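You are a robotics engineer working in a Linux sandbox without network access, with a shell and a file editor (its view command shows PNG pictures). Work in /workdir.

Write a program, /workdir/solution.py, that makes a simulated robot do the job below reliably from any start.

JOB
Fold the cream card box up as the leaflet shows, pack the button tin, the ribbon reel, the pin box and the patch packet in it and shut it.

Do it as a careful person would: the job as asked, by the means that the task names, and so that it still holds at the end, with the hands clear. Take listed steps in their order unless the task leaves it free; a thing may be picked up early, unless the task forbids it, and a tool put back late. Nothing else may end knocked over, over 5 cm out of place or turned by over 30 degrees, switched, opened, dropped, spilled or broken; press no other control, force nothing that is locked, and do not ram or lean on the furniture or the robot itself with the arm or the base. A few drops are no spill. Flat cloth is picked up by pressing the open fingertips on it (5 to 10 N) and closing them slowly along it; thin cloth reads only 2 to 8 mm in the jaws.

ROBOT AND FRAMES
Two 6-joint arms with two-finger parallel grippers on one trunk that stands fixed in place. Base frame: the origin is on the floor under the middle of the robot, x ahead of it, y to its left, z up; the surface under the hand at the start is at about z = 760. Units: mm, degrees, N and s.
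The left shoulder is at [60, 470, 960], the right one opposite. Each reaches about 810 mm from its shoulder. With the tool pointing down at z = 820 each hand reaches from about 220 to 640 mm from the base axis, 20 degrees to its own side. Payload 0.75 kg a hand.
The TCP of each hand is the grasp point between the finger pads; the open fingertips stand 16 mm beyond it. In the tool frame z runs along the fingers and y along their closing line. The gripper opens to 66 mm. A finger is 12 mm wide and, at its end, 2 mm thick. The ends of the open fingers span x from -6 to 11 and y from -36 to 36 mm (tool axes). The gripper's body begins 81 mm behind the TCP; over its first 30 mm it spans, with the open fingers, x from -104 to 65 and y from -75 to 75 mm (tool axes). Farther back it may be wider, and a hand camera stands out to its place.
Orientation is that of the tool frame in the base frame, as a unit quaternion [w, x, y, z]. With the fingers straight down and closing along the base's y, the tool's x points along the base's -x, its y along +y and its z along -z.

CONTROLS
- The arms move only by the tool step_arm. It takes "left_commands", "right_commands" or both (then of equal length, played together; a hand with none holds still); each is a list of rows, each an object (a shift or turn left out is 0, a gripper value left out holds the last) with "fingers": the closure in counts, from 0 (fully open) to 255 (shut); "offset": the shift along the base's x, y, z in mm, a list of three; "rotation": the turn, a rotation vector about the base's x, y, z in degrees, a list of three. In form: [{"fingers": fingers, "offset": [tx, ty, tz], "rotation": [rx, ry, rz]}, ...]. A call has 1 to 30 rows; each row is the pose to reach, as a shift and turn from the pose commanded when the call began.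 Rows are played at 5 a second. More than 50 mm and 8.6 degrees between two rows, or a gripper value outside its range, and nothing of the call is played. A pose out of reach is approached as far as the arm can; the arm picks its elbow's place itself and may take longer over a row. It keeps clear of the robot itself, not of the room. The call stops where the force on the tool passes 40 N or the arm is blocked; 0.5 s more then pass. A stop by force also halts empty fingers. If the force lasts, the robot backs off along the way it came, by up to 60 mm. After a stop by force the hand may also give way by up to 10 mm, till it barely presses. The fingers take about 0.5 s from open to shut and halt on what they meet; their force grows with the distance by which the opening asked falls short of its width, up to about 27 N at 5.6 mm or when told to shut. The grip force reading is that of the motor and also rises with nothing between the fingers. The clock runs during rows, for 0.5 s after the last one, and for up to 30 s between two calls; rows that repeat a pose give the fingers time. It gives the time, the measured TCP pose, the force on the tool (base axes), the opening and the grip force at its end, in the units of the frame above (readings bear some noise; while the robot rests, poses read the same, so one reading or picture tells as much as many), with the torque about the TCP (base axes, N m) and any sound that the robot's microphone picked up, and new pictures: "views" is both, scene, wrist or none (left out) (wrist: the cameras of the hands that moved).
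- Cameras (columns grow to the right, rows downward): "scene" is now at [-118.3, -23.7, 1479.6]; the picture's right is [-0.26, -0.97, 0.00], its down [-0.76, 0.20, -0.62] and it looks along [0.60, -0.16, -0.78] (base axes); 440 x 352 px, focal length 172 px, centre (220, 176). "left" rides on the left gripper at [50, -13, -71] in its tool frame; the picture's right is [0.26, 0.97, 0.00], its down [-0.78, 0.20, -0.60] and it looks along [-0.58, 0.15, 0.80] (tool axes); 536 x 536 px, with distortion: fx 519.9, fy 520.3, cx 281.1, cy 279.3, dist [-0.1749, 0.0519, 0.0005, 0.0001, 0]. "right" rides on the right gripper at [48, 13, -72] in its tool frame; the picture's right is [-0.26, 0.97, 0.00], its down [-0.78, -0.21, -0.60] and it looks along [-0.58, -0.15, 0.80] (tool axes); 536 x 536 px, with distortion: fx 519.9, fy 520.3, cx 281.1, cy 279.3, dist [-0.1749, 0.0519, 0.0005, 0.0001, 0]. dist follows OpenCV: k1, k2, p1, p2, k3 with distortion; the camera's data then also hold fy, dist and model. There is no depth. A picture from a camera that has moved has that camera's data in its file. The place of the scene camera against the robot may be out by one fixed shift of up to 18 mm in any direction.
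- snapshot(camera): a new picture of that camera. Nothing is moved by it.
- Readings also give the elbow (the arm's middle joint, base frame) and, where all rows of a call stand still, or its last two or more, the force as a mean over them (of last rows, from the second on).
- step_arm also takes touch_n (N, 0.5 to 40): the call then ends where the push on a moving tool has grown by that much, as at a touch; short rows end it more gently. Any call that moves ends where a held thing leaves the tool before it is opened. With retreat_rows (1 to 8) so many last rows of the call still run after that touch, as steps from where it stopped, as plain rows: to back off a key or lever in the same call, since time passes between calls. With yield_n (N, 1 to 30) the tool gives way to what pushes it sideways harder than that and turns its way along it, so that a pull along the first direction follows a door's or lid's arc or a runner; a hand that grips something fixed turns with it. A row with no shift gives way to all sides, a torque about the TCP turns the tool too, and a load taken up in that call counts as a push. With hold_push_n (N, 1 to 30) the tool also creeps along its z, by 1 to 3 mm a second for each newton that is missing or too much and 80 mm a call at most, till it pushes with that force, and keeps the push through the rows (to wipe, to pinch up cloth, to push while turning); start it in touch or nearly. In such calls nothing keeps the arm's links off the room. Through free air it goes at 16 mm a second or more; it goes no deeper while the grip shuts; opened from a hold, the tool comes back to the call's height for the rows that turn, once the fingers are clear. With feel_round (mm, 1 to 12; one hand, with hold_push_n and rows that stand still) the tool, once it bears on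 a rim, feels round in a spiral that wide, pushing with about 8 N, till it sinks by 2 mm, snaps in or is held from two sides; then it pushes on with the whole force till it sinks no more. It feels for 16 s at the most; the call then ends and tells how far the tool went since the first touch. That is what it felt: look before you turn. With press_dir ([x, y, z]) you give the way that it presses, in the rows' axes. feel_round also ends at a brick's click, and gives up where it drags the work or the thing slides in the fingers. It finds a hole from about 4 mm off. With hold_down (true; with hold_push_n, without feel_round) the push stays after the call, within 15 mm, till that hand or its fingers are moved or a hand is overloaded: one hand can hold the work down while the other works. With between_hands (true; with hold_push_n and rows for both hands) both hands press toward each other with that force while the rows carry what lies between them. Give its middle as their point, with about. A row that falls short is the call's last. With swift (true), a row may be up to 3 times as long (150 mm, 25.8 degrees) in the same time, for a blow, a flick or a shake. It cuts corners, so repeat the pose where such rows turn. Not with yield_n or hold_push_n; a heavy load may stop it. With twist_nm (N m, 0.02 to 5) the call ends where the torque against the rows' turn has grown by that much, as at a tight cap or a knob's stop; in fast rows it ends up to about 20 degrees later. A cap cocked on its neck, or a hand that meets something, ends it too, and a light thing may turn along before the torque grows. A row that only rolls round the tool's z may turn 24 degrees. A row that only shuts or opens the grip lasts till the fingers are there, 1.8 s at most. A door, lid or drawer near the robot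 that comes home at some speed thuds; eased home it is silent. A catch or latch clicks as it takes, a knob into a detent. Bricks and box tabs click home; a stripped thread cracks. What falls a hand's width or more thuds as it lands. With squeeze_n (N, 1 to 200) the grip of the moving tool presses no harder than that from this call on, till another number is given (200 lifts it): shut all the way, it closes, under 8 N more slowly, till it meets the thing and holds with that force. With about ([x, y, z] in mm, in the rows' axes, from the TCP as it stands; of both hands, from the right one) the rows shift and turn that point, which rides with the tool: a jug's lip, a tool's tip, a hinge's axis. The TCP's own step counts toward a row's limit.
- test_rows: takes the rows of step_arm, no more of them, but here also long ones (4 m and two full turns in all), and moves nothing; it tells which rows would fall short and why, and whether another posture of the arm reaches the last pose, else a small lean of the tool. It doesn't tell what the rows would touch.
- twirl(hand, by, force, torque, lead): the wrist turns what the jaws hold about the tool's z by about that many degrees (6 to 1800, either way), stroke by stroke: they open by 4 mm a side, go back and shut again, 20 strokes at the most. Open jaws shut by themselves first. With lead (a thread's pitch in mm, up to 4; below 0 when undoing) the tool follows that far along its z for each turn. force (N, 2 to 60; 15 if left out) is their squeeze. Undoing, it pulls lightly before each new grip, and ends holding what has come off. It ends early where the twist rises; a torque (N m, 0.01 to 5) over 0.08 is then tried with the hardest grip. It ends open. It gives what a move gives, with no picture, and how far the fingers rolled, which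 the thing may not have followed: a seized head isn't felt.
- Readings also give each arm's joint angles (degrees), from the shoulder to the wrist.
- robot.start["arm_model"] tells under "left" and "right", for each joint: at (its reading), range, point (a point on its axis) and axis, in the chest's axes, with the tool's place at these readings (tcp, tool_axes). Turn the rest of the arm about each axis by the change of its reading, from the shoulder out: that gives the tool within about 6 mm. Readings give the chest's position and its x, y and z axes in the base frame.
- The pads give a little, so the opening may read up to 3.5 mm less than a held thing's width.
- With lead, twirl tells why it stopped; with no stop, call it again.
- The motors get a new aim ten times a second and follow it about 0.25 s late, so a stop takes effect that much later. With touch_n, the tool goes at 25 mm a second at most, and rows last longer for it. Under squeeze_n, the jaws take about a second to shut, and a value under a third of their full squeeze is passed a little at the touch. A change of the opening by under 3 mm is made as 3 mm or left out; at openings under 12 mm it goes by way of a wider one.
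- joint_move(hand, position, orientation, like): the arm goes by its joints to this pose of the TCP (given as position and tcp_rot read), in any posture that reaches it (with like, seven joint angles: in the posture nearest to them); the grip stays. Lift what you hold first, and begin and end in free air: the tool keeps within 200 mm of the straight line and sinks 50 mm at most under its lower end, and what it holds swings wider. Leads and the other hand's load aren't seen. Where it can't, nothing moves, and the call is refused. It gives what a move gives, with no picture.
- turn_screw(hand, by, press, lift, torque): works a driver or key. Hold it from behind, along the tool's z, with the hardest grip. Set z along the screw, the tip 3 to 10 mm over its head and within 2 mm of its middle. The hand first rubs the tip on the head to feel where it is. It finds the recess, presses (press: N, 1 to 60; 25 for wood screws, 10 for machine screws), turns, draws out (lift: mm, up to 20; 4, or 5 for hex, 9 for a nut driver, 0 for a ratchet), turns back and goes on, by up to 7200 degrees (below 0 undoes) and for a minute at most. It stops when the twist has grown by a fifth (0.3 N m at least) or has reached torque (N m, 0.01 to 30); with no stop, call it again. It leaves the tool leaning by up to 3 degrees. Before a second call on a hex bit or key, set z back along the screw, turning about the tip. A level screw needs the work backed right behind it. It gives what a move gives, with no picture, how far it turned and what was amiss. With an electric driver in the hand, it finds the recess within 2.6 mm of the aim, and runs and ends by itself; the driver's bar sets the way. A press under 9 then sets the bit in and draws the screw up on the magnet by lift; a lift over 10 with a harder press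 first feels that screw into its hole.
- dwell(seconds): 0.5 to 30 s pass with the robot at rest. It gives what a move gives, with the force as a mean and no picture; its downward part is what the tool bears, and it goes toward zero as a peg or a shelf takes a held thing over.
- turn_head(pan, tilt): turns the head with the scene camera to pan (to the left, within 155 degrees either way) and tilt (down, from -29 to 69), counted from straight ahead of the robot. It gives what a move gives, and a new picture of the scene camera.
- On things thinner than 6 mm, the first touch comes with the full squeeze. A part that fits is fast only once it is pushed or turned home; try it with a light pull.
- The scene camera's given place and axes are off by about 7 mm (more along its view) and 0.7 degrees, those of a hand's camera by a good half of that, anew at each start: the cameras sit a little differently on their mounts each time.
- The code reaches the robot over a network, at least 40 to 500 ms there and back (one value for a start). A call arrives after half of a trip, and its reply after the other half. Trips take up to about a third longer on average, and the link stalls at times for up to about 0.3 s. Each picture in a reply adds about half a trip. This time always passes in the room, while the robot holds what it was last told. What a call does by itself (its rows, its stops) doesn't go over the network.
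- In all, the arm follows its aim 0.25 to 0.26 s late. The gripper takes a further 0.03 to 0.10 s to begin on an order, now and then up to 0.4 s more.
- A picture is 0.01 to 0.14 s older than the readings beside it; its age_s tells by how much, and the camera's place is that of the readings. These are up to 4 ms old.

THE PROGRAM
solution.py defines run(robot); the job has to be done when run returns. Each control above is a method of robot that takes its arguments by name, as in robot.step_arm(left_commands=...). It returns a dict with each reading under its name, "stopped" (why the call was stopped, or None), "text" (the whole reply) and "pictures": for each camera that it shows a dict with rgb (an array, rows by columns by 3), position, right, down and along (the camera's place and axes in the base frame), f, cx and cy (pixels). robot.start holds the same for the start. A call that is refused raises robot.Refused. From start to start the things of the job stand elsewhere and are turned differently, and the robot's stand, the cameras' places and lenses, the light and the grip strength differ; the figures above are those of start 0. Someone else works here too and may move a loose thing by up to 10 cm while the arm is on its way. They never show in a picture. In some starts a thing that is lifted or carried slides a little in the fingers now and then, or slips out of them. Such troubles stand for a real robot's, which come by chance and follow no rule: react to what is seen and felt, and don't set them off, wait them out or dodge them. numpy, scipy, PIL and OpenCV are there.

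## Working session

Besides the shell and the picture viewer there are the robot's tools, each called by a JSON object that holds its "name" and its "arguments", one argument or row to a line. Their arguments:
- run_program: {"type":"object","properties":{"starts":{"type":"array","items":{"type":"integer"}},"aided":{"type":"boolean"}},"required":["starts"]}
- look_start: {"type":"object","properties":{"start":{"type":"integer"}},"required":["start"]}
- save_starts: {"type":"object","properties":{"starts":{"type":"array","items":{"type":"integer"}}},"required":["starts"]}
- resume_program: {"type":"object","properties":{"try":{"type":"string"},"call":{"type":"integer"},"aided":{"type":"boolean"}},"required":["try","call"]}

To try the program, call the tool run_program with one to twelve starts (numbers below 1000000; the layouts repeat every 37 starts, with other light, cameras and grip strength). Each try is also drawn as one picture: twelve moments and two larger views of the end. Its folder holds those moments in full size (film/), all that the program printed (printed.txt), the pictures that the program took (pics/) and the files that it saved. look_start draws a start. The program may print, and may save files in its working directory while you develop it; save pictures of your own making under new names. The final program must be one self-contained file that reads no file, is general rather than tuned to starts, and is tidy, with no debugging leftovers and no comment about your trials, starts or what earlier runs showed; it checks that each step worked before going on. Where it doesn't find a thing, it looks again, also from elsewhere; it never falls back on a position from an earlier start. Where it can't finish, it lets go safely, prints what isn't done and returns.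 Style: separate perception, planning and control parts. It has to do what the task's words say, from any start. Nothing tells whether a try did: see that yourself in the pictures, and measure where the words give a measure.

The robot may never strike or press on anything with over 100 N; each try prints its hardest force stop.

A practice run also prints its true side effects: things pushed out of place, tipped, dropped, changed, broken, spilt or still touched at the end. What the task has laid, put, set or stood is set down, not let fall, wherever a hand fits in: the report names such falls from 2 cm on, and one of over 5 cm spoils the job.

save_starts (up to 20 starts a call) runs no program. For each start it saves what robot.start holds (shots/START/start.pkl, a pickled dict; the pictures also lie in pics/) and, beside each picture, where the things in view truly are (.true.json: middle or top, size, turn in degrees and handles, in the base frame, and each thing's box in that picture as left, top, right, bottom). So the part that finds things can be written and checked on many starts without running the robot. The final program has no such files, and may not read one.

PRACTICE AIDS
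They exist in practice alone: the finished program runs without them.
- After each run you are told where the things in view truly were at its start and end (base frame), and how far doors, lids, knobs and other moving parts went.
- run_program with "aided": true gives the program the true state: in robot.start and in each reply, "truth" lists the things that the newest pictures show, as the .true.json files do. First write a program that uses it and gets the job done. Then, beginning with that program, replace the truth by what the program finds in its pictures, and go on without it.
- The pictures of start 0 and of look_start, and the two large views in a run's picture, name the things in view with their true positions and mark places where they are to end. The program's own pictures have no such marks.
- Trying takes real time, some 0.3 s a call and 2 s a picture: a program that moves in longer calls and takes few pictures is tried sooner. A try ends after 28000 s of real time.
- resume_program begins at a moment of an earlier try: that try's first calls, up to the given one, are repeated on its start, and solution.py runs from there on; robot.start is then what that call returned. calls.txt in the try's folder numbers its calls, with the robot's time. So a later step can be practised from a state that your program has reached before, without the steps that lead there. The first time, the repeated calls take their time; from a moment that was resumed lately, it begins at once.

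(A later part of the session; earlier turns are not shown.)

```bash
cd /workdir; ls; ls runs 2>/dev/null | tail -20; wc -l src/*.py; cat dev/pm.py
```

```text
__pycache__
dev
pics
runs
shots
solution.py
src
src_106
src_108
start0
v
110_start72
111_start0
112_start7
113_start13
113_start24
113_start30
113_start34
113_start7
114_start38
114_start40
114_start43
114_start45
114_start49
114_start63
114_start64
114_start65
114_start66
114_start69
114_start70
114_start81
   396 src/a_geometry.py
   513 src/b_perception.py
   464 src/c_planning.py
   460 src/d_control.py
   507 src/e_job.py
  2340 total
import cv2,glob,numpy as np,os,sys
run,a,b=sys.argv[1],int(sys.argv[2]),int(sys.argv[3]); S=int(sys.argv[4]) if len(sys.argv)>4 else 280
fs=[f for f in sorted(glob.glob('/workdir/runs/%s/pics/*.png'%run),key=lambda f:int(os.path.basename(f).split('_')[0])) if a<=int(os.path.basename(f).split('_')[0])<=b]
ims=[]
for f in fs:
    im=cv2.imread(f); im=cv2.resize((255*(im/255.)**.65).astype(np.uint8),(S,S),interpolation=cv2.INTER_AREA); cv2.putText(im,os.path.basename(f)[:-4],(4,16),0,.55,(0,255,255),1); ims.append(im)
c=1400//S
while len(ims)%c: ims.append(ims[0]*0)
cv2.imwrite('/workdir/v/a.png',np.vstack([np.hstack(ims[i:i+c]) for i in range(0,len(ims),c)])); print(len(fs))
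```

```bash
cd /workdir; grep -n "def \|^class " src/e_job.py
```

```text
7:class Job:
10:    def __init__(self, robot):
19:    def steps(self):
31:    def do(self, step):
45:    def scene(self):
50:    def survey(self, hand, x=0.0, y=0.0, panels=(), or_else=(), judge=Fit.merit, least=0.0, find=find_box):
79:    def calibrate(self, hand, targets, box_known):
92:    def park(self, hand):
98:    def alone(self, hand):
105:    def find_work(self):
128:    def tray_corners(self):
131:    def shift_box(self, x, y, yaw, within=8.0, look_at=(0, 0)):
145:    def crease(self, name, goal, enough, look_at, strokes=12):
166:    def draw_near(self):
174:    def fold_sides(self):
188:    def fold_ears(self):
201:    def crease_hem(self):
204:    def crease_front(self):
208:    def roll_front(self):
229:    def tucked(self):
235:    def tuck_front(self):
258:    def crease_lid(self):
264:    def pinch_back_ears(self):
274:    def raise_lid(self):
299:    def note_things(self, view):
305:    def likely_places(self, name):
314:    def locate(self, name):
328:    def packed(self, name):
332:    def obstacles(self, name):
339:    def plan_move(self, name):
352:    def move_thing(self, name):
371:    def pack(self):
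390:    def swing_lid(self):
412:    def lid_follows(self, held, may_stay=True):
423:    def lead_flap(self, held, depth):
445:    def leave_lid(self, held):
454:    def survey_lid(self):
457:    def press_lid(self):
466:    def tuck_flap(self):
477:    def shut(self):
488:    def finish(self):
497:def run(robot):
```

```bash
cd /workdir; cat src/e_job.py
```

```text
# ======================================================================================
# The job
# ======================================================================================

class Job:
    """The steps of the job.  Each looks, plans, acts, and looks again to see that it worked."""

    def __init__(self, robot):
        self.link = Link(robot)
        self.room = Room()
        self.right, self.left = Hand(self.link, 'right', self.room), Hand(self.link, 'left', self.room)
        self.box = self.tray = self.things = None
        self.scene_fix = np.eye(4)  # what the scene camera's given pose is out by
        self.station_x = self.station = None  # where the box is worked on
        self.tried = []  # tool poses in which a hand has set out to take a thing

    def steps(self):
        return [('find the box and the tray', self.find_work),
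                ('fold the sides up', self.fold_sides),
                ('fold the ears in', self.fold_ears),
                ('crease the inner wall', self.crease_hem),
                ('crease the front wall', self.crease_front),
                ('tuck the front wall in', self.tuck_front),
                ('crease the flap and the wings', self.crease_lid),
                ('raise the back wall and the lid', self.raise_lid),
                ('pack the things', self.pack),
                ('shut the box', self.shut)]

    def do(self, step):
        """Runs a step.  If it goes wrong, frees the hands, looks anew and takes it up once more."""
        try:
            step()
        except SETBACKS as reason:
            print('Starting a step again: %s.' % reason)
            self.finish()
            self.room.fence_y = np.inf
            if self.station_x is not None:
                self.survey(self.right)
            step()

    # ---- looking

    def scene(self):
        view = View(self.link.picture('scene'))
        view.pose = self.scene_fix @ view.pose
        return view

    def survey(self, hand, x=0.0, y=0.0, panels=(), or_else=(), judge=Fit.merit, least=0.0, find=find_box):
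        """Updates the box from the hand's camera, which looks at the place (x, y) of it and must see the panels.

        or_else lists other states that the box may be in; the one whose fit the judge rates highest is taken.
        Where less than the share least of the edges agree, the hand looks from elsewhere, and asks a little less.
        A panel that shows faintly counts as seen once its angle comes out the same from several sides.
        """
        tried, unseen, doubtful = [], None, [name for name in panels if self.box.doubt.get(name, 0) > 5]
        aslant = ((0, -15), (0, 25), 15) if hand is self.left else ()  # the box is far for the left arm
        for distance in (310, 380, 330, 420, 350, 400):
            options = viewpoints(hand.arm, self.room, self.box.point(x, y, 10), [distance], *aslant)
            options = [(T, q) for T, q in options if all(abs(q - old).max() > 35 for old in tried)] or options
            if not options:
                continue
            T, q = min(options, key=lambda option: np.linalg.norm(option[1] - hand.q)
                       + view_cost(self.box, option[0] @ hand.arm.mount(), doubtful))
            tried.append(q)
            hand.travel(T, None if hand.gap == 0 and hand.opening() > 15 else OPEN, hold=1)
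            view = hand.look()
            fit = max((find(view, box) for box in (self.box, *or_else)), key=judge)
            if fit.sound() and fit.agreement()[0] > least - 0.04 * len(tried):
                unseen = [name for name in doubtful if not (fit.shows(name) or len(tried) > 2 and fit.confirms(name))]
                self.box = fit.result()
                self.box.doubt.update(dict.fromkeys(unseen, 15.0))
                if not unseen:
                    return
        if unseen is None:
            raise Unfinished('the box is not seen as it should be')

    def calibrate(self, hand, targets, box_known):
        """Learns how the hand truly lies from pictures of the blank."""
        views = []
        for count in (10, 7):
            for T in calibration_tour(hand.arm, self.room, self.box, targets, hand.q, count):
                hand.travel(T, OPEN, hold=2)
                views.append(hand.look())
            self.box, agreeing = calibrate_arm(hand.arm, views, self.box, box_known)
            if agreeing >= 7:
                hand.arm.calibrated = True
                return
        raise Unfinished('the %s hand\'s camera does not make out the blank' % hand.side)

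    def park(self, hand):
        side = 1 if hand.side == 'left' else -1
        T = pose(rot('z', -30 * side) @ DOWN, (340, 330 * side if side > 0 else -520, 1040))
        if apart(hand.aim(), T)[0] > 5:
            hand.travel(T, OPEN)

    def alone(self, hand):
        """The hand, once the other one is out of its way."""
        self.park(self.left if hand is self.right else self.right)
        return hand

    # ---- steps

    def find_work(self):
        view = View(self.link.reply['pictures']['scene'])
        blank, tray = find_blank(view), find_tray(view)
        if blank.agreement()[0] < 0.6 or tray is None:
            self.park(self.left)
            self.link.call('turn_head', pan=-15, tilt=52)
            view = self.scene()
            blank, tray = find_blank(view), find_tray(view)
        if blank.agreement()[0] < 0.5 or tray is None:
            raise Unfinished('they are not in sight')
        self.box = blank.box()
        self.room.leaflet_x = max(self.room.leaflet_x, self.box.pose[0, 3] + 155)
        self.park(self.left)
        self.calibrate(self.right, ((0, 60), (0, -40), (0, -170)), box_known=False)
        self.scene_fix = self.box.pose @ inv(blank.box().pose)
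        view.pose = self.scene_fix @ view.pose
        self.tray, places = find_tray(view) or tray
        self.things = {name: Thing(name, (*places[name], place_of(self.tray)[2])) for name in THINGS}

        # The table reaches at least as near as what lies on it, and the box's floor has to stay on the table.
        nearest = min(self.tray_corners()[:, 0].min(), *(self.box.point(-147, y, 0)[0] for y in (146, -146)))
        self.station_x = float(np.clip(nearest + 110, 388, 410))

    def tray_corners(self):
        return apply(self.tray, [(x, y, 0) for x in (-95, 95) for y in (-95, 95)])

    def shift_box(self, x, y, yaw, within=8.0, look_at=(0, 0)):
        """Brings the box to a place, by a way that keeps off the leaflet and the tray."""
        for _ in range(4):
            here = place_of(self.box.pose)
            if np.hypot(*(here[:2] - (x, y))) < within and abs(here[2] - yaw) < within / 3:
                return
            corner = (min(x, here[0]), min(y, here[1]), yaw)
            side, path = plan_shift(self.right.arm, self.box, [corner, (x, y, yaw)])
            if drag(self.right, path):
                self.box.pose = on_table(x, y, yaw)
                self.box.expect(side, (self.box.angles[side] + max(84.0, self.box.angles[side])) / 2, 5.0)
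            self.survey(self.right, *look_at)
        raise Unfinished('the box does not go where it is drawn')

    def crease(self, name, goal, enough, look_at, strokes=12):
        """Bends a crease toward the goal, stroke by stroke, until it stays at enough, or near it and gives no more."""
        self.survey(self.right, *look_at)
        start = -np.inf
        for _ in range(strokes):
            angle = self.box.angles[name]
            if angle >= enough or enough - 6 < angle < start + 2:
                return
            if self.station is not None:
                cramped = Crease(self.box, name).at(0, OPEN, 8)[0, 3] < NEAREST_X
                self.shift_box(*self.station, within=7 if cramped else 16, look_at=look_at)
            start = max(0.0, self.box.angles[name])
            reached = bend(self.right, plan_crease(self.right.arm, self.box, name), start, goal)
            self.box.expect(name, max(start, rest_angle(reached)), 15.0)
            for far in beyond(name)[1:]:
                if 'ear' in far and reached > 125:  # the flat wall beside it may have pressed it back
                    self.box.expect(far, -18 if reached > 155 else self.box.angles[far], 12.0)
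            self.survey(self.right, *look_at, panels=[name])
        if self.box.angles[name] < enough - 8:
            raise Unfinished('the %s springs back' % name.rstrip('+-'))

    def draw_near(self):
        """Creasing the near side works the blank toward what lies behind it, so it is first drawn the other way."""
        way = min(35.0, self.box.pose[0, 3] - self.station_x)
        if way > 10:
            start = on_floor(self.box, 0, -50)
            slide(self.right, start, shift(-way, 0, 0) @ start)
            self.box.pose = shift(-0.8 * way, 0, 0) @ self.box.pose

    def fold_sides(self):
        """A side that is up is a handle, by which the blank is drawn to where the other one is well reached."""
        first = 1 if Crease(self.box, 'side-').at(0, OPEN, 8)[0, 3] < NEAREST_X else -1
        if first < 0 and self.station is None:
            self.draw_near()
        self.crease(signed('side', first), 162, 76, (50 * first, 20))
        self.station = (self.station_x, min(-245.0, self.tray_corners()[:, 1].min() - 230), 0.0)
        self.shift_box(*self.station, look_at=(0, 60))
        if not self.left.arm.calibrated:
            self.park(self.right)
            self.calibrate(self.left, ((0, 90), (0, 170)), box_known=True)
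            self.park(self.left)
        self.crease(signed('side', -first), 162, 76, (-50 * first, 20))

    def fold_ears(self):
        for sx, sy in ((1, -1), (1, 1), (-1, 1), (-1, -1)):
            name, side = signed('front ear' if sy > 0 else 'back ear', sx), signed('side', sx)
            for _ in range(3):
                if self.box.angles[name] < 62:
                    self.shift_box(*self.station, within=20)
                    sweep_ear(self.right, plan_ear(self.right.arm, self.box, sx, sy))
                    self.box.expect(name, 72, 14.0)
                    self.box.expect(side, min(self.box.angles[side], 74), 6.0)
                    self.survey(self.right, 40 * sx, 50 * sy, panels=[name])
            if self.box.angles[name] < 62:
                raise Unfinished('an ear springs back')

    def crease_hem(self):
        self.crease('inner', 165, 82, (0, 110))

    def crease_front(self):
        self.room.height = 125.0
        self.crease('front', 84, 32, (0, 80), strokes=6)

    def roll_front(self):
        """The left hand stands the front wall up, the right one swings the inner wall in, and both press it home."""
        left, right = self.left, self.right
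        inward, tuck = -self.box.pose[:3, 1], plan_tuck(self.box)
        lift, lay = plan_wall(left.arm, self.box, [T for T, _ in tuck[::3]])
        anchor = on_floor(self.box, 30, -30)
        right.travel(right.over(anchor), OPEN)
        right.stand(anchor, 20)
        raise_wall(left, lift, lay, inward)
        right.rise()
        swung = swing_down(right, tuck)
        left.relax()
        left.follow([drawn_back(left.aim(), 70)], 8)
        if swung:
            press_top(left, plan_press(left.arm, self.box, tuck[-1][0], left.q), right, inward)
        right.follow([], gap=max(34.0, right.gap), hold=2)
        right.relax()
        right.rise()
        left.rise()
        self.park(left)

    def tucked(self):
        """Whether the tabs were heard to click home, and the wall has stood since."""
        if self.box.angles['front'] <= 78:
            self.link.clicks = 0
        return self.link.clicks > 0

    def tuck_front(self):
        self.station = (self.station_x, min(-238.0, self.tray_corners()[:, 1].min() - 105), 0.0)
        for _ in range(4):
            if self.tucked():
                return
            if self.box.angles['front'] < 30:
                self.crease_front()
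            self.shift_box(*self.station, look_at=(0, 60))
            for sx in (1, -1):
                if self.box.angles[signed('side', sx)] < 80:  # a pinch stands it up again
                    drag(self.right, plan_shift(self.right.arm, self.box, [place_of(self.box.pose)], [sx])[1])
                    self.box.expect(signed('side', sx), 84, 6.0)
                    self.survey(self.right, 0, 60)
            self.roll_front()
            sprung = [self.box.but(SPRUNG, 6.0).but({'top': top}, 3.0).but({'front': 40}, 15.0) for top in (1, 25)]
            self.box, mistrust = self.box.but(TUCKED), 0.0
            if not self.link.clicks:
                self.box, mistrust = self.box.but(TUCKED, 4.0).but(JAMMED, 12.0), 0.08
            self.survey(self.right, 0, 40, or_else=sprung,
                        judge=lambda fit: fit.agreement()[0] - mistrust * (fit.prior.angles['front'] > 78))
        if not self.tucked():
            raise Unfinished('its tabs do not stay in their slots')

    def crease_lid(self):
        self.room.height = 88.0
        self.crease('flap', 104, 45, (0, -270))
        self.crease('wing+', 176, 94, (40, -230))
        self.crease('wing-', 176, 94, (-40, -230))

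    def pinch_back_ears(self):
        """Takes the back ears out of the back wall's way."""
        for sx in (1, -1):
            name = signed('back ear', sx)
            for _ in range(3):
                if self.box.angles[name] < 86:
                    pinch_corner(self.right, plan_corner(self.right.arm, self.box, sx))
                    self.box.expect(name, 90, 7.0)
                    self.survey(self.right, 30 * sx, -110, panels=[name])

    def raise_lid(self):
        self.station = (self.station_x, min(-215.0, self.tray_corners()[:, 1].min() - 110), -4.0)
        for _ in range(3):
            self.shift_box(*self.station)
            self.survey(self.alone(self.left), -30, 30)
            if grip_card(self.left, plan_anchor(self.left.arm, self.box, 35)[-1], 90):
                self.left.press(17)
                self.room.fence_y = self.box.pose[1, 3] - 20
                self.survey(self.right, 0, -130)
                self.pinch_back_ears()
                path = plan_raise(self.right.arm, self.box)
                if grip_card(self.right, path[0]):
                    self.right.follow(path[1:-2], 10, hold=8)
                    self.right.follow(path[-2:], 10)
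                    self.box.expect('back', 22, 10.0)
                    self.box.expect('lid', 4, 5.5)
                    self.box.expect('flap', self.box.angles['flap'], 5.0)
                let_go(self.right)
            let_go(self.left, 90)
            self.room.height, self.room.fence_y = 160.0, np.inf
            self.survey(self.alone(self.right), 0, -60, panels=['back'])
            if self.box.closure() > 19:
                return
        raise Unfinished('the lid does not stay up')

    def note_things(self, view):
        """Updates the things that show in a picture, and gives their names."""
        seen = [thing for thing in (find_thing(view, name) for name in THINGS) if thing]
        self.things.update({thing.name: thing for thing in seen})
        return [thing.name for thing in seen]

    def likely_places(self, name):
        """Where to look for a thing: its last place, where the scene camera sees its colour, and round about."""
        last = self.things[name].place[:2]
        yield from (last, last)
        self.park(self.alone(self.right))
        yield from colour_peaks(self.scene(), name, (430, -80), 400)
        yield from [self.box.point(0, y, 0)[:2] for y in (0, 140, -140)] + [self.tray[:2, 3]]
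        yield from [last + 110 * heading(angle) for angle in range(0, 360, 60)]

    def locate(self, name):
        tried = []
        for place in self.likely_places(name):
            hand = self.left if place[1] > 60 else self.right
            options = viewpoints(hand.arm, self.room, np.r_[place, SHELF], (280, 340), pitches=(20, 35))
            options = [(T, q) for T, q in options if all(abs(q - old).max() > 50 for old in tried)] or options
            if options:
                T, q = min(options, key=lambda option: np.linalg.norm(option[1] - hand.q))
                tried = [q]
                self.alone(hand).travel(T, OPEN, hold=1)
                if name in self.note_things(hand.look()):
                    return
        raise Unfinished('the %s is nowhere to be seen' % name)

    def packed(self, name):
        x, y, _ = apply(inv(self.box.pose), self.things[name].outline()).T
        return abs(x).max() < 82 and y.min() > -84 and y.max() < 68

    def obstacles(self, name):
        """Points that the fingers must keep off while they handle a thing."""
        edge = np.linspace(-92, 92, 30)
        rim = [point for t in edge for s in (-92, 92) for point in ((t, s, 12), (s, t, 12))]
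        others = [thing.outline() for other, thing in self.things.items() if other != name]
        return np.vstack([self.box.rim(), apply(self.tray, rim)] + others)

    def plan_move(self, name):
        """The hand, hold and place for a thing: into the box, or else to where the right hand reaches it."""
        thing, obstacles = self.things[name], self.obstacles(name)
        others = [other for other in self.things.values() if other is not thing]
        plan = plan_packing(self.right.arm, self.box, thing, others, obstacles, self.tried)
        if plan:
            return (self.right, *plan)
        for hand in (self.left, self.right):
            plan = plan_relay(hand.arm, self.right.arm, thing, obstacles, self.tried, self.station_x - 70)
            if plan:
                return (hand, *plan)
        raise Unfinished('no hand gets hold of the %s' % name)

    def move_thing(self, name):
        hand, hold, laid = self.plan_move(name)
        planned = self.things[name]
        self.tried.append(hold.on(planned))
        over = above(hold.on(planned), hold.LIFT)
        facing = over @ shift(30, 0, 0)
        self.alone(hand).travel(facing if hand.arm.ease(facing) > 0 else over, OPEN, hold=2)
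        if name not in self.note_things(hand.look()):
            return
        thing = self.things[name]
        thing.place[2] = planned.place[2] + (0 if thing.round else wrap(thing.place[2] - planned.place[2], 180))
        if thing.size == planned.size and max(apart(thing.pose(), planned.pose())) < 14 and take(hand, hold, thing):
            self.things[name] = laid
            if not put(hand, hold, laid):
                self.things[name] = thing
                put(hand, hold, thing)
                hand.follow([], gap=hold.narrow, hold=3)
        hand.follow([hand.toward(hand.over(hand.aim()))], 18)

    def pack(self):
        for _ in range(16):
            loose = [name for name in THINGS if not self.packed(name)]
            if not loose:
                self.survey(self.alone(self.right))
                for name in set(THINGS) - set(self.note_things(self.right.look())):
                    self.locate(name)
                if all(self.packed(name) for name in THINGS):
                    return
                continue
            name = min(loose, key=lambda other: np.hypot(*(self.things[other].place[:2] - SHOULDER['right'][:2])))
            self.locate(name)
            if not self.packed(name):
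                self.move_thing(name)
                if self.packed(name):
                    self.locate(name)
                    self.survey(self.alone(self.right))
        raise Unfinished('they do not all stay in the box')

    def swing_lid(self):
        """The left hand holds the box down while the right one brings the lid over, till the wings go in."""
        left, right = self.left, self.right
        self.shift_box(*self.station, within=10)
        self.survey(self.alone(left), -30, 30)
        anchor = plan_anchor(left.arm, self.box, 53)[-1]
        left.travel(above(anchor, 45), 0.0)
        left.servo([above(anchor, 7)], 6, tries=2)
        left.follow([anchor], 2)
        left.press(15)
        self.room.fence_y = self.box.pose[1, 3] - 20
        self.survey(right, 0, -130)
        self.room.fence_y = np.inf
        (start, gap), back = behind(self.box, self.box.closure(), 12), -42 * self.box.pose[:3, 1]
        right.travel(shift(*back + (0, 0, 150)) @ start, gap)
        right.follow([shift(*back + (0, 0, 20)) @ start, start], 10)
        right.follow([behind(self.box, angle) for angle in np.linspace(self.box.closure() + 5, 130, 13)], 8)
        left.follow([above(anchor, 10)], 2)
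        let_go(left, 90)
        right.servo([behind(self.box, angle) for angle in (137, 144, 151, 158)], 6, tries=1)
        right.follow([brace(self.box, 158, wide=True)], 5, squeeze_n=27)

    def lid_follows(self, held, may_stay=True):
        """The right hand gives the lid room to rise.  It stays down only if the flap has gone in."""
        self.right.servo([brace(held, 158)], 2, within=0.8, limit=15)
        risen = [self.box.but({'back': 89.5}).but({'lid': lid}, 3.0).but({'flap': flap}, 5.0)
                 for lid in (67, 58) for flap in ((50, 64) if may_stay else (50,))]
        down = [self.box.but({'back': 87.5}).but({'lid': lid}, 3.0).but({'flap': 90}, 5.0)
                for lid in ((85, 91) if may_stay else ())]
        self.box = risen[0]
        self.survey(self.left, -20, 50, or_else=risen[1:] + down, least=0.62, find=find_held_box)
        return self.box.angles['lid'] < 77

    def lead_flap(self, held, depth):
        """The left hand bends the flap, and the right one lowers the lid.

        The flap's spring is what keeps the box shut, so it is bent no farther than it takes to pass the front wall.
        """
        left, right, inward = self.left, self.right, -held.pose[:3, 1]
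        path = plan_flap(left.arm, self.box, depth)
        left.travel(drawn_back(path[0], 60), 0.0)
        left.servo(path[:1], 8, within=1.5, tries=2)
        left.servo(path[1:-1], 3, within=1.5, limit=14, tries=2, push=4 * inward)
        right.servo([], limit=15)
        left.servo(path[-1:], 2, within=1.0, limit=16, push=4 * inward)
        for closure in (162, 166, 171):
            if right.force()[2] < 23:
                right.servo([brace(held, closure)], 2, within=1.0, limit=17, tries=4)
                left.servo([], within=1.0, limit=14, tries=1 if closure < 170 else 0, push=4 * inward)
        left.ease_off()
        left.relax()
        left.follow([shift(*-25 * inward + (0, 0, 12)) @ left.aim()], 4)
        let_go(left)
        right.relax()

    def leave_lid(self, held):
        """The right hand draws off to the rear, out of the way of a lid that might spring up."""
        inward = -held.pose[:3, 1]
        clear, gap = brace(held, 160, wide=True)
        self.right.follow([(clear, gap)], 3)
        self.room.height = 225.0
        self.right.follow([shift(*30 * inward + (0, 0, 35)) @ clear, shift(*110 * inward + (0, 0, 90)) @ clear], 10)
        self.right.rise()

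    def survey_lid(self):
        self.survey(self.alone(self.right), 0, 30, least=0.64, find=find_shut_box)

    def press_lid(self):
        T, gap = across(self.box, 0, (40, 54), (88, 54))
        self.room.height = 110.0
        self.right.travel(self.right.over(T), gap)
        self.right.servo([above(T, 8)], 8, tries=1)
        self.right.servo([T], 2, limit=10, tries=2)
        self.right.relax()
        self.right.rise()

    def tuck_flap(self):
        self.swing_lid()
        held = Box(self.box.pose)  # as the right hand has seen it
        self.box.pose = held.pose @ shift(0, 4, 0)  # which draws it forward a little
        self.lid_follows(held, may_stay=False)
        for depth in (6, 9, 3, 6, 12):
            self.lead_flap(held, depth)
            if not self.lid_follows(held):
                break
        self.leave_lid(held)

    def shut(self):
        if self.box.closure() < 155:
            self.tuck_flap()
        self.survey_lid()
        for _ in range(4):
            if 155 < self.box.closure() < 178:
                self.press_lid()
                self.survey_lid()
        if self.box.closure() < 175:
            raise Unfinished('the lid does not stay down')

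    def finish(self):
        """Lets go of whatever a hand holds or presses on, and takes both hands clear."""
        for move, hand in itertools.product((release, self.park), (self.right, self.left)):
            try:
                move(hand)
            except SETBACKS as reason:
                print('The %s hand stays where it is: %s.' % (hand.side, reason))


def run(robot):
    job = Job(robot)
    steps = job.steps()
    try:
        while steps:
            job.do(steps[0][1])
            steps.pop(0)
    except SETBACKS as reason:
        print('Not done: %s (%s).' % ('; '.join(text for text, _ in steps), reason))
    finally:
        job.finish()
```

```bash
cd /workdir; for s in 38 43 49; do echo == $s; ls runs/114_start$s; cat runs/114_start$s/printed.txt; ls runs/114_start$s/pics | wc -l; done
```

```text
== 38
calls.txt
film
film.png
pics
printed.txt
solution.py
Starting a step again: the button tin is nowhere to be seen.
Not done: pack the things; shut the box (the button tin is nowhere to be seen).
254
== 43
calls.txt
film
film.png
pics
printed.txt
solution.py
Starting a step again: its tabs do not stay in their slots.
Not done: tuck the front wall in; crease the flap and the wings; raise the back wall and the lid; pack the things; shut the box (its tabs do not stay in their slots).
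162
== 49
calls.txt
film
film.png
pics
printed.txt
solution.py
Starting a step again: they do not all stay in the box.
428
```

```bash
cd /workdir; head -5 runs/114_start43/calls.txt; wc -l runs/114_start{38,43,49}/calls.txt; grep -n -i "click" runs/114_start43/calls.txt | head; grep -n "clicks" -B6 -A6 src/d_control.py | head -120; ls runs/114_start38/pics | sed -n '1,300p' | grep png | tr '\n' ' '
```

```text
1 4.4 s step_arm
2 5.2 s joint_move
3 7.0 s step_arm
4 7.8 s joint_move
5 7.9 s snapshot
 1176 runs/114_start38/calls.txt
 1232 runs/114_start43/calls.txt
 1525 runs/114_start49/calls.txt
 3933 total
7-class Link:
8-    """The robot, and its newest reply."""
9-
10-    def __init__(self, robot):
11-        self.robot = robot
12-        self.reply = robot.start
13:        self.clicks = 0  # heard since the front wall last lay open
14-        self.hands = []
15-
16-    def call(self, control, **arguments):
17-        try:
18-            reply = getattr(self.robot, control)(**arguments)
19-        except self.robot.Refused as reason:
20-            raise Unfinished('the robot refuses a call: %s' % reason) from reason
21-        if 'left_position' in reply:
22-            self.reply = reply
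23:        self.clicks += sum(line.count('click') for line in re.findall('heard.*', reply['text']))
24-        return reply
25-
26-    def picture(self, camera):
27-        return self.call('snapshot', camera=camera)['pictures'][camera]
28-
29-
--
370-    """Presses on the top of the front wall while the other hand's jaws work the tabs over their slots."""
371-    presser.travel(press[0], 0.0)
372-    presser.servo(press[1:2], 5, tries=2)
373-    presser.follow(press[2:], 2)
374-    for force in (26, 29, 31, 33, 34):
375-        holder.follow([], gap=13.0, hold=2)
376:        if presser.link.clicks >= 2:
377-            break
378-        presser.press(force, within=2.0, aside=0.4 * force * inward[:2])
379-        holder.follow([], gap=0.0, hold=5, squeeze_n=20)
380-
381-
382-def pinch_corner(hand, rows):
000_left.png 000_right.png 000_scene.png 006_right.png 009_right.png 011_right.png 014_right.png 016_right.png 020_right.png 024_right.png 027_right.png 030_right.png 032_right.png 035_right.png 063_right.png 091_right.png 1011_right.png 1013_right.png 1015_scene.png 1017_right.png 1019_right.png 1021_right.png 1023_right.png 1027_left.png 1030_right.png 1032_right.png 1034_right.png 1036_right.png 1038_right.png 1040_right.png 1048_right.png 1050_right.png 1052_right.png 1073_right.png 1075_right.png 1078_left.png 1080_left.png 1108_right.png 1110_right.png 1137_right.png 1139_right.png 1142_left.png 1144_left.png 1174_right.png 1176_right.png 118_right.png 1205_right.png 1207_right.png 1209_right.png 1210_right.png 1212_right.png 1214_right.png 1216_scene.png 1218_right.png 121_right.png 1220_right.png 1222_right.png 1225_left.png 1228_right.png 1230_right.png 1232_right.png 1234_right.png 1236_right.png 1238_right.png 140_right.png 163_right.png 180_right.png 182_right.png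 192_right.png 197_left.png 199_left.png 201_left.png 203_left.png 205_left.png 208_left.png 210_left.png 213_left.png 215_left.png 217_left.png 221_right.png 248_right.png 270_right.png 280_right.png 299_right.png 317_right.png 342_right.png 364_right.png 386_right.png 408_right.png 410_right.png 412_right.png 438_right.png 456_right.png 465_right.png 484_right.png 486_right.png 511_right.png 531_right.png 541_right.png 550_right.png 559_right.png 652_right.png 654_right.png 681_right.png 705_right.png 727_right.png 730_right.png 739_right.png 763_right.png 784_right.png 805_right.png 823_right.png 825_right.png 834_right.png 858_right.png 881_right.png 900_right.png 920_right.png 932_right.png 936_left.png 943_right.png 952_right.png 954_right.png 964_right.png 981_right.png 984_left.png 988_right.png 
```

View /workdir/runs/114_start49/film.png

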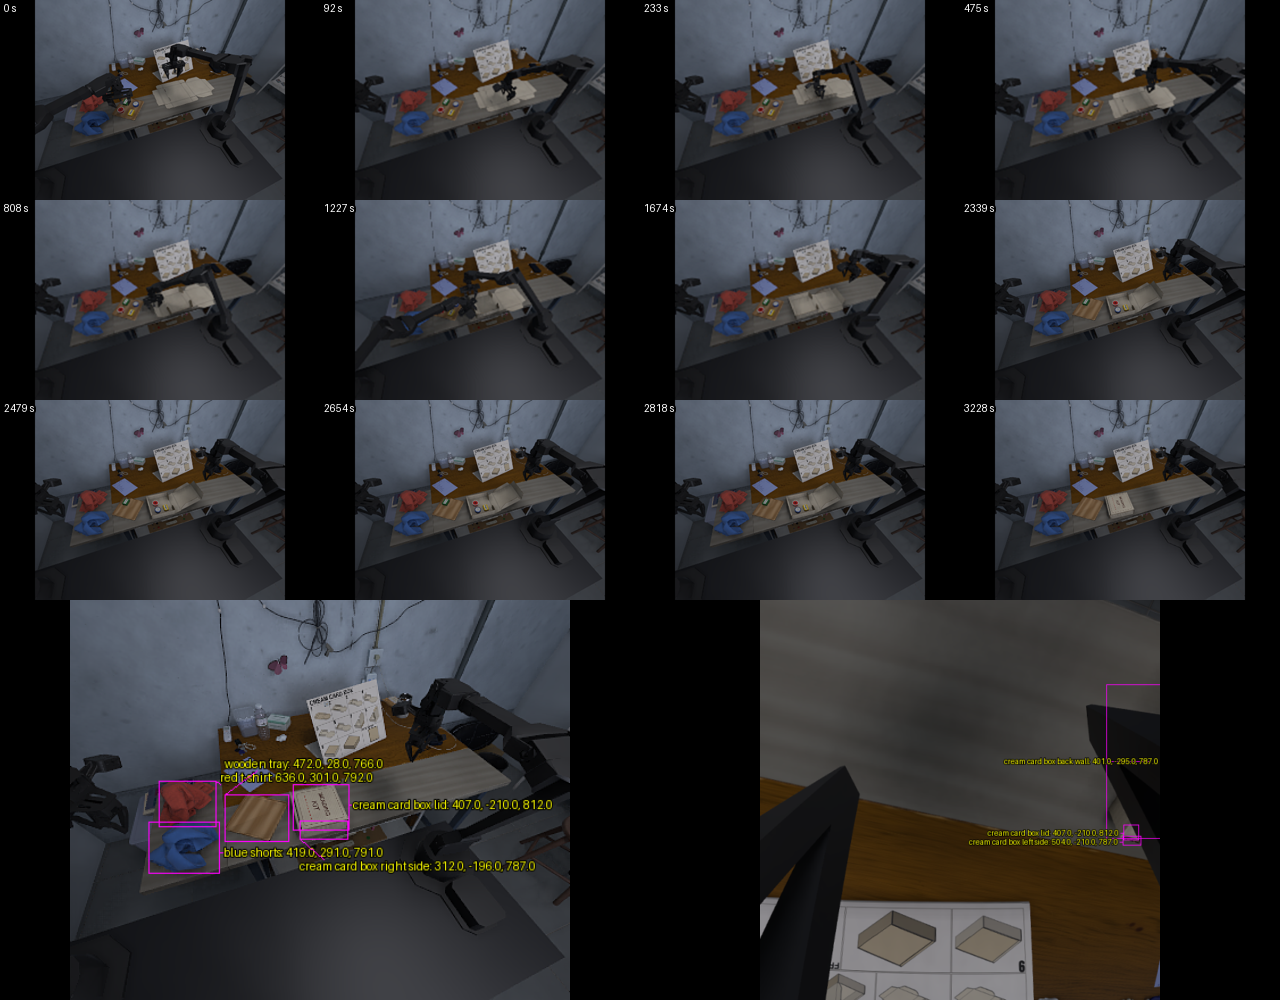

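```bash
cd /workdir; ls runs/114_start49/pics | grep png | sort -n | tail -135 | tr '\n' ' '; python3 dev/pm.py 114_start38 1073 1216 280; cp v/a.png v/b38.png; python3 dev/pm.py 114_start38 940 1052 280; cp v/a.png v/a38.png
```

```text
1005_right.png 1016_right.png 1020_left.png 1030_right.png 1040_right.png 1042_right.png 1051_right.png 1066_right.png 1068_right.png 1070_right.png 1100_right.png 1102_right.png 1104_right.png 1106_right.png 1134_right.png 1136_right.png 1140_left.png 1142_left.png 1171_right.png 1173_right.png 1200_right.png 1202_right.png 1205_scene.png 1207_right.png 1209_right.png 1211_right.png 1213_right.png 1215_right.png 1217_right.png 1220_left.png 1223_right.png 1225_scene.png 1227_right.png 1229_right.png 1231_right.png 1233_right.png 1235_right.png 1239_left.png 1241_scene.png 1243_right.png 1245_right.png 1247_right.png 1249_right.png 1251_right.png 1253_right.png 1256_left.png 1259_right.png 1261_scene.png 1263_right.png 1265_right.png 1267_right.png 1269_right.png 1271_right.png 1273_right.png 1276_left.png 1279_right.png 1281_scene.png 1283_right.png 1285_right.png 1287_right.png 1289_right.png 1291_right.png 1293_right.png 1296_left.png 1299_right.png 1301_scene.png 1303_right.png 1305_right.png 1307_right.png 1309_right.png 1311_right.png 1313_right.png 1316_left.png 1331_right.png 1333_scene.png 1335_right.png 1337_right.png 1339_right.png 1341_right.png 1343_right.png 1345_right.png 1348_left.png 1356_right.png 1358_scene.png 1360_right.png 1362_right.png 1364_right.png 1366_right.png 1368_right.png 1370_right.png 1373_left.png 1375_scene.png 1377_right.png 1379_right.png 1381_right.png 1383_right.png 1385_right.png 1389_left.png 1391_scene.png 1393_right.png 1395_right.png 1397_right.png 1399_right.png 1401_right.png 1403_right.png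 1406_left.png 1408_scene.png 1410_right.png 1412_right.png 1414_right.png 1416_right.png 1418_right.png 1420_right.png 1423_left.png 1425_scene.png 1427_right.png 1429_right.png 1431_right.png 1433_right.png 1435_right.png 1437_right.png 1441_left.png 1470_right.png 1472_right.png 1501_right.png 1503_right.png 1505_right.png 1506_right.png 1510_left.png 1516_right.png 1532_left.png 1572_left.png 1580_right.png 1582_right.png 1591_right.png 19
24
```

View /workdir/v/a38.png

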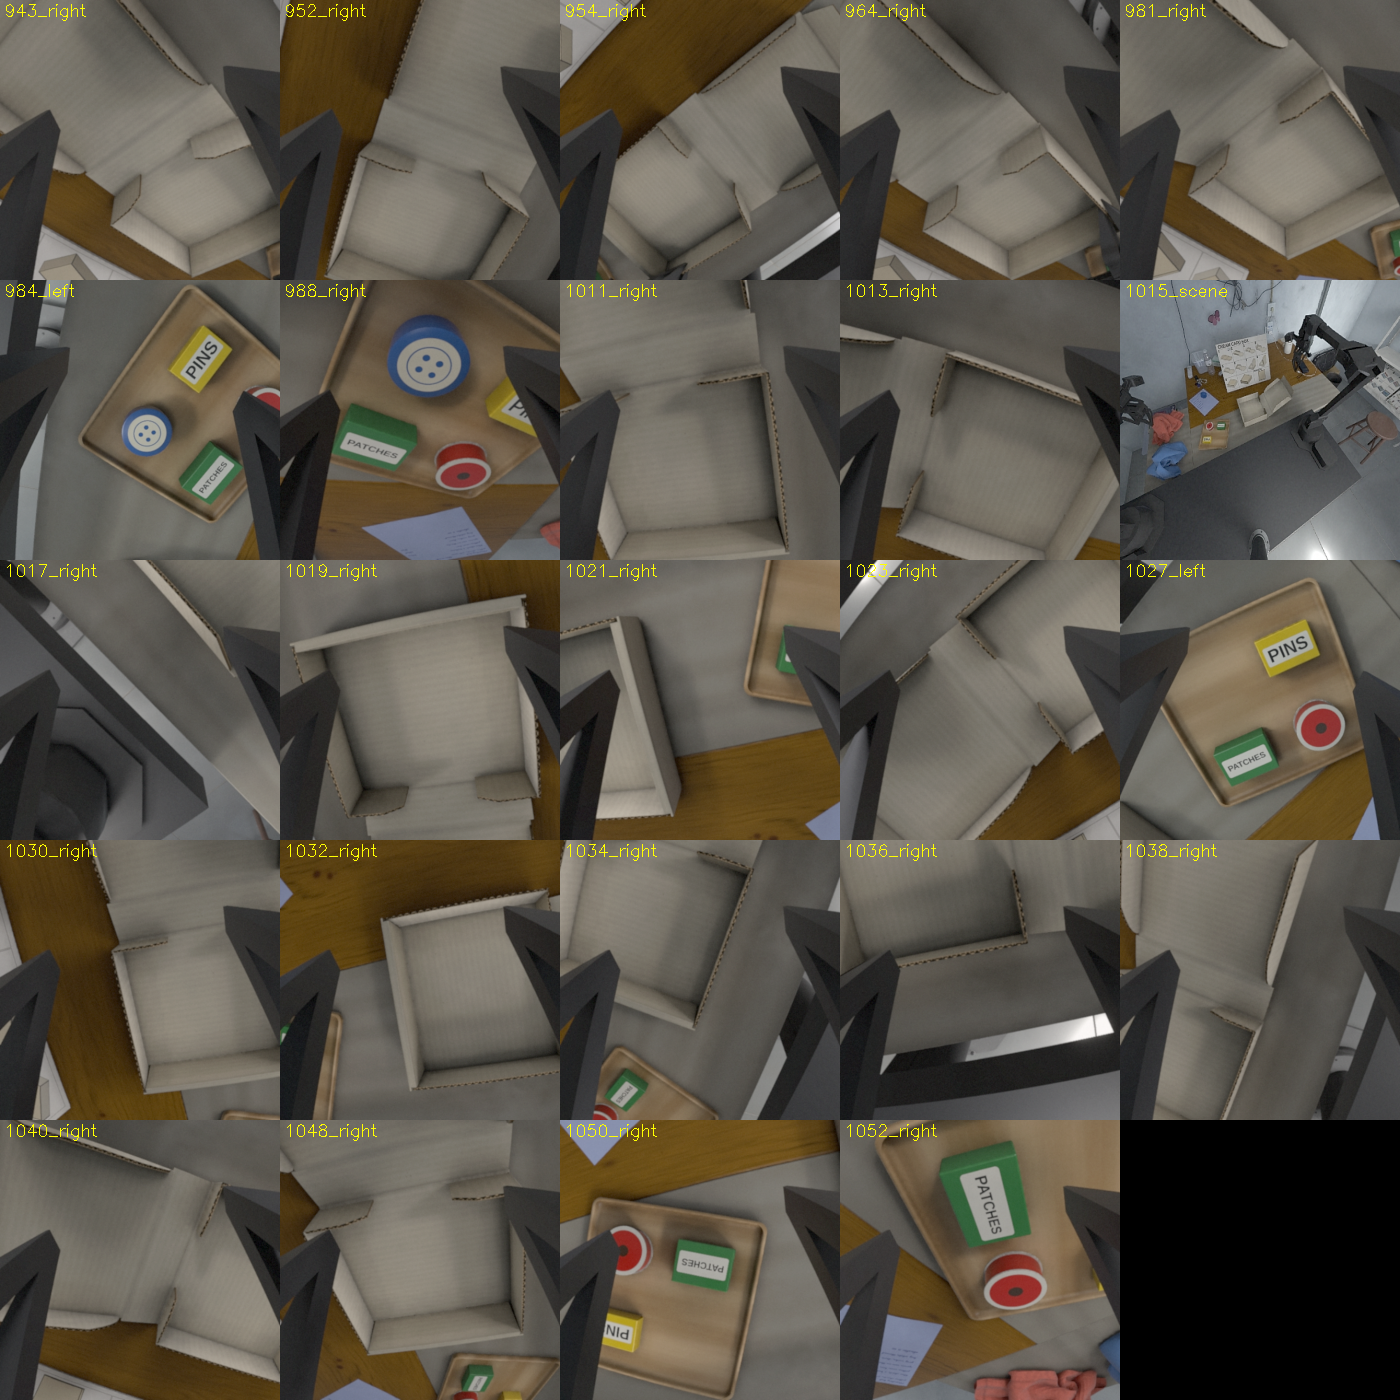

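```bash
cd /workdir; python3 dev/pm.py 114_start49 1200 1243 280; cp v/a.png v/a49.png;  python3 dev/pm.py 114_start49 1425 1506 280; cp v/a.png v/b49.png; sed -n 380,460p src/d_control.py; sed -n 925,965p runs/114_start38/calls.txt | tr '\n' ';'
```

```text
20
14


def pinch_corner(hand, rows):
    hand.travel(hand.over(rows[0][0]), OPEN)
    hand.servo(rows[:1], 10, within=2.0, tries=1)
    hand.follow(rows[1:4], 5, squeeze_n=25)
    hand.follow(rows[4:], 3, hold=3)
    hand.follow(rows[3:0:-1], 6)
    hand.rise()


def grip_card(hand, T, approach=70):
    """Comes along the fingers to a wall or flap and shuts the jaws on it.  Tells whether they hold card."""
    hand.travel(drawn_back(T, approach), 36.0)
    hand.servo([T], 8, within=1.5, tries=2)
    hand.follow([], gap=0.0, hold=6, squeeze_n=27)
    return hand.reading('grasp_force') > 10 and hand.opening() < 8


def let_go(hand, length=70):
    """Takes the push back, opens the jaws and draws them off along the fingers."""
    hand.ease_off()
    hand.relax()
    hand.follow([], gap=36.0 if hand.reading('grasp_force') > 5 and hand.opening() > 1 else None, hold=3)
    hand.follow([drawn_back(hand.aim(), length)], 10)
    hand.get_in_step()


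def lower(hand, T):
    """Goes straight down to a pose, stage by stage.  Tells whether the way was free."""
    for height in (46, 26, 6):
        if hand.aim()[2, 3] > T[2, 3] + height:
            hand.follow([above(T, height)], 7)
            if hand.error()[2] > 12:
                return False
    hand.servo([], within=1.0, tries=2, limit=14)
    hand.follow([T], 2, hold=1)
    return hand.error()[2] < 12


def holding(hand, hold):
    return abs(hand.opening() - hold.width + 1) < 5 and hand.reading('grasp_force') > 3


def take(hand, hold, thing):
    """Grips a thing from above and lifts it.  Tells whether it came along."""
    T = hold.on(thing)
    hand.servo([(above(T, 50), hold.wide)], 10, tries=1)
    if lower(hand, T):
        hand.follow([], gap=0.0, hold=8, squeeze_n=14)
    if not holding(hand, hold):
        hand.follow([], gap=hold.wide, hold=3)
    hand.relax()
    hand.follow([above(T, 8)], 3)
    hand.follow([above(T, hold.LIFT)], 10)
    return hand.gap == 0 and holding(hand, hold)


def put(hand, hold, thing):
    """Carries a held thing to its place and sets it down.  Tells whether the hand is rid of it."""
    T = hold.on(thing)
    hand.travel(above(T, hold.LIFT))
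    hand.servo([], within=1.5, tries=2)
    if holding(hand, hold) and (lower(hand, T) or not holding(hand, hold)):
        hand.follow([above(T, -1.5)], 2, hold=1)
        hand.follow([], gap=hold.narrow, hold=3)
        hand.follow([above(T, 26)], 5)
    hand.relax()
    hand.follow([above(T, hold.LIFT)], 10)
    return hand.gap > 0 or not holding(hand, hold)


def release(hand):
    """Takes the push back, sets down what the jaws carry, loosens them and rises."""
    hand.ease_off()
    hand.relax()
    if hand.gap == 0 and hand.opening() > 15:
        lower(hand, above(hand.aim(), SHELF + 5 - apply(hand.aim(), TIP)[2]))
    if hand.reading('grasp_force') > 3 and hand.opening() > 1:
        hand.follow([], gap=min(OPEN, hand.opening() + 12), hold=3)
    hand.rise()
925 1847.4 s step_arm;926 1848.3 s step_arm;927 1849.3 s step_arm;928 1850.6 s step_arm;929 1852.0 s step_arm;930 1852.9 s step_arm;931 1853.8 s step_arm;932 1855.4 s step_arm;933 1858.7 s step_arm;934 1859.8 s step_arm;935 1861.1 s step_arm;936 1863.3 s step_arm;937 1865.8 s step_arm;938 1867.9 s step_arm;939 1868.9 s joint_move;940 1869.8 s step_arm;941 1870.8 s step_arm;942 1872.3 s step_arm;943 1873.2 s step_arm;944 1875.0 s step_arm;945 1877.3 s step_arm;946 1877.6 s snapshot;947 1880.7 s step_arm;948 1880.9 s snapshot;949 1884.2 s step_arm;950 1884.5 s snapshot;951 1890.6 s step_arm;952 1890.8 s snapshot;953 1894.6 s step_arm;954 1894.8 s snapshot;955 1899.3 s step_arm;956 1899.6 s snapshot;957 1902.7 s step_arm;958 1902.9 s snapshot;959 1905.9 s step_arm;960 1908.6 s step_arm;961 1909.6 s joint_move;962 1909.8 s snapshot;963 1912.8 s step_arm;964 1916.0 s step_arm;965 1916.2 s snapshot;
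```

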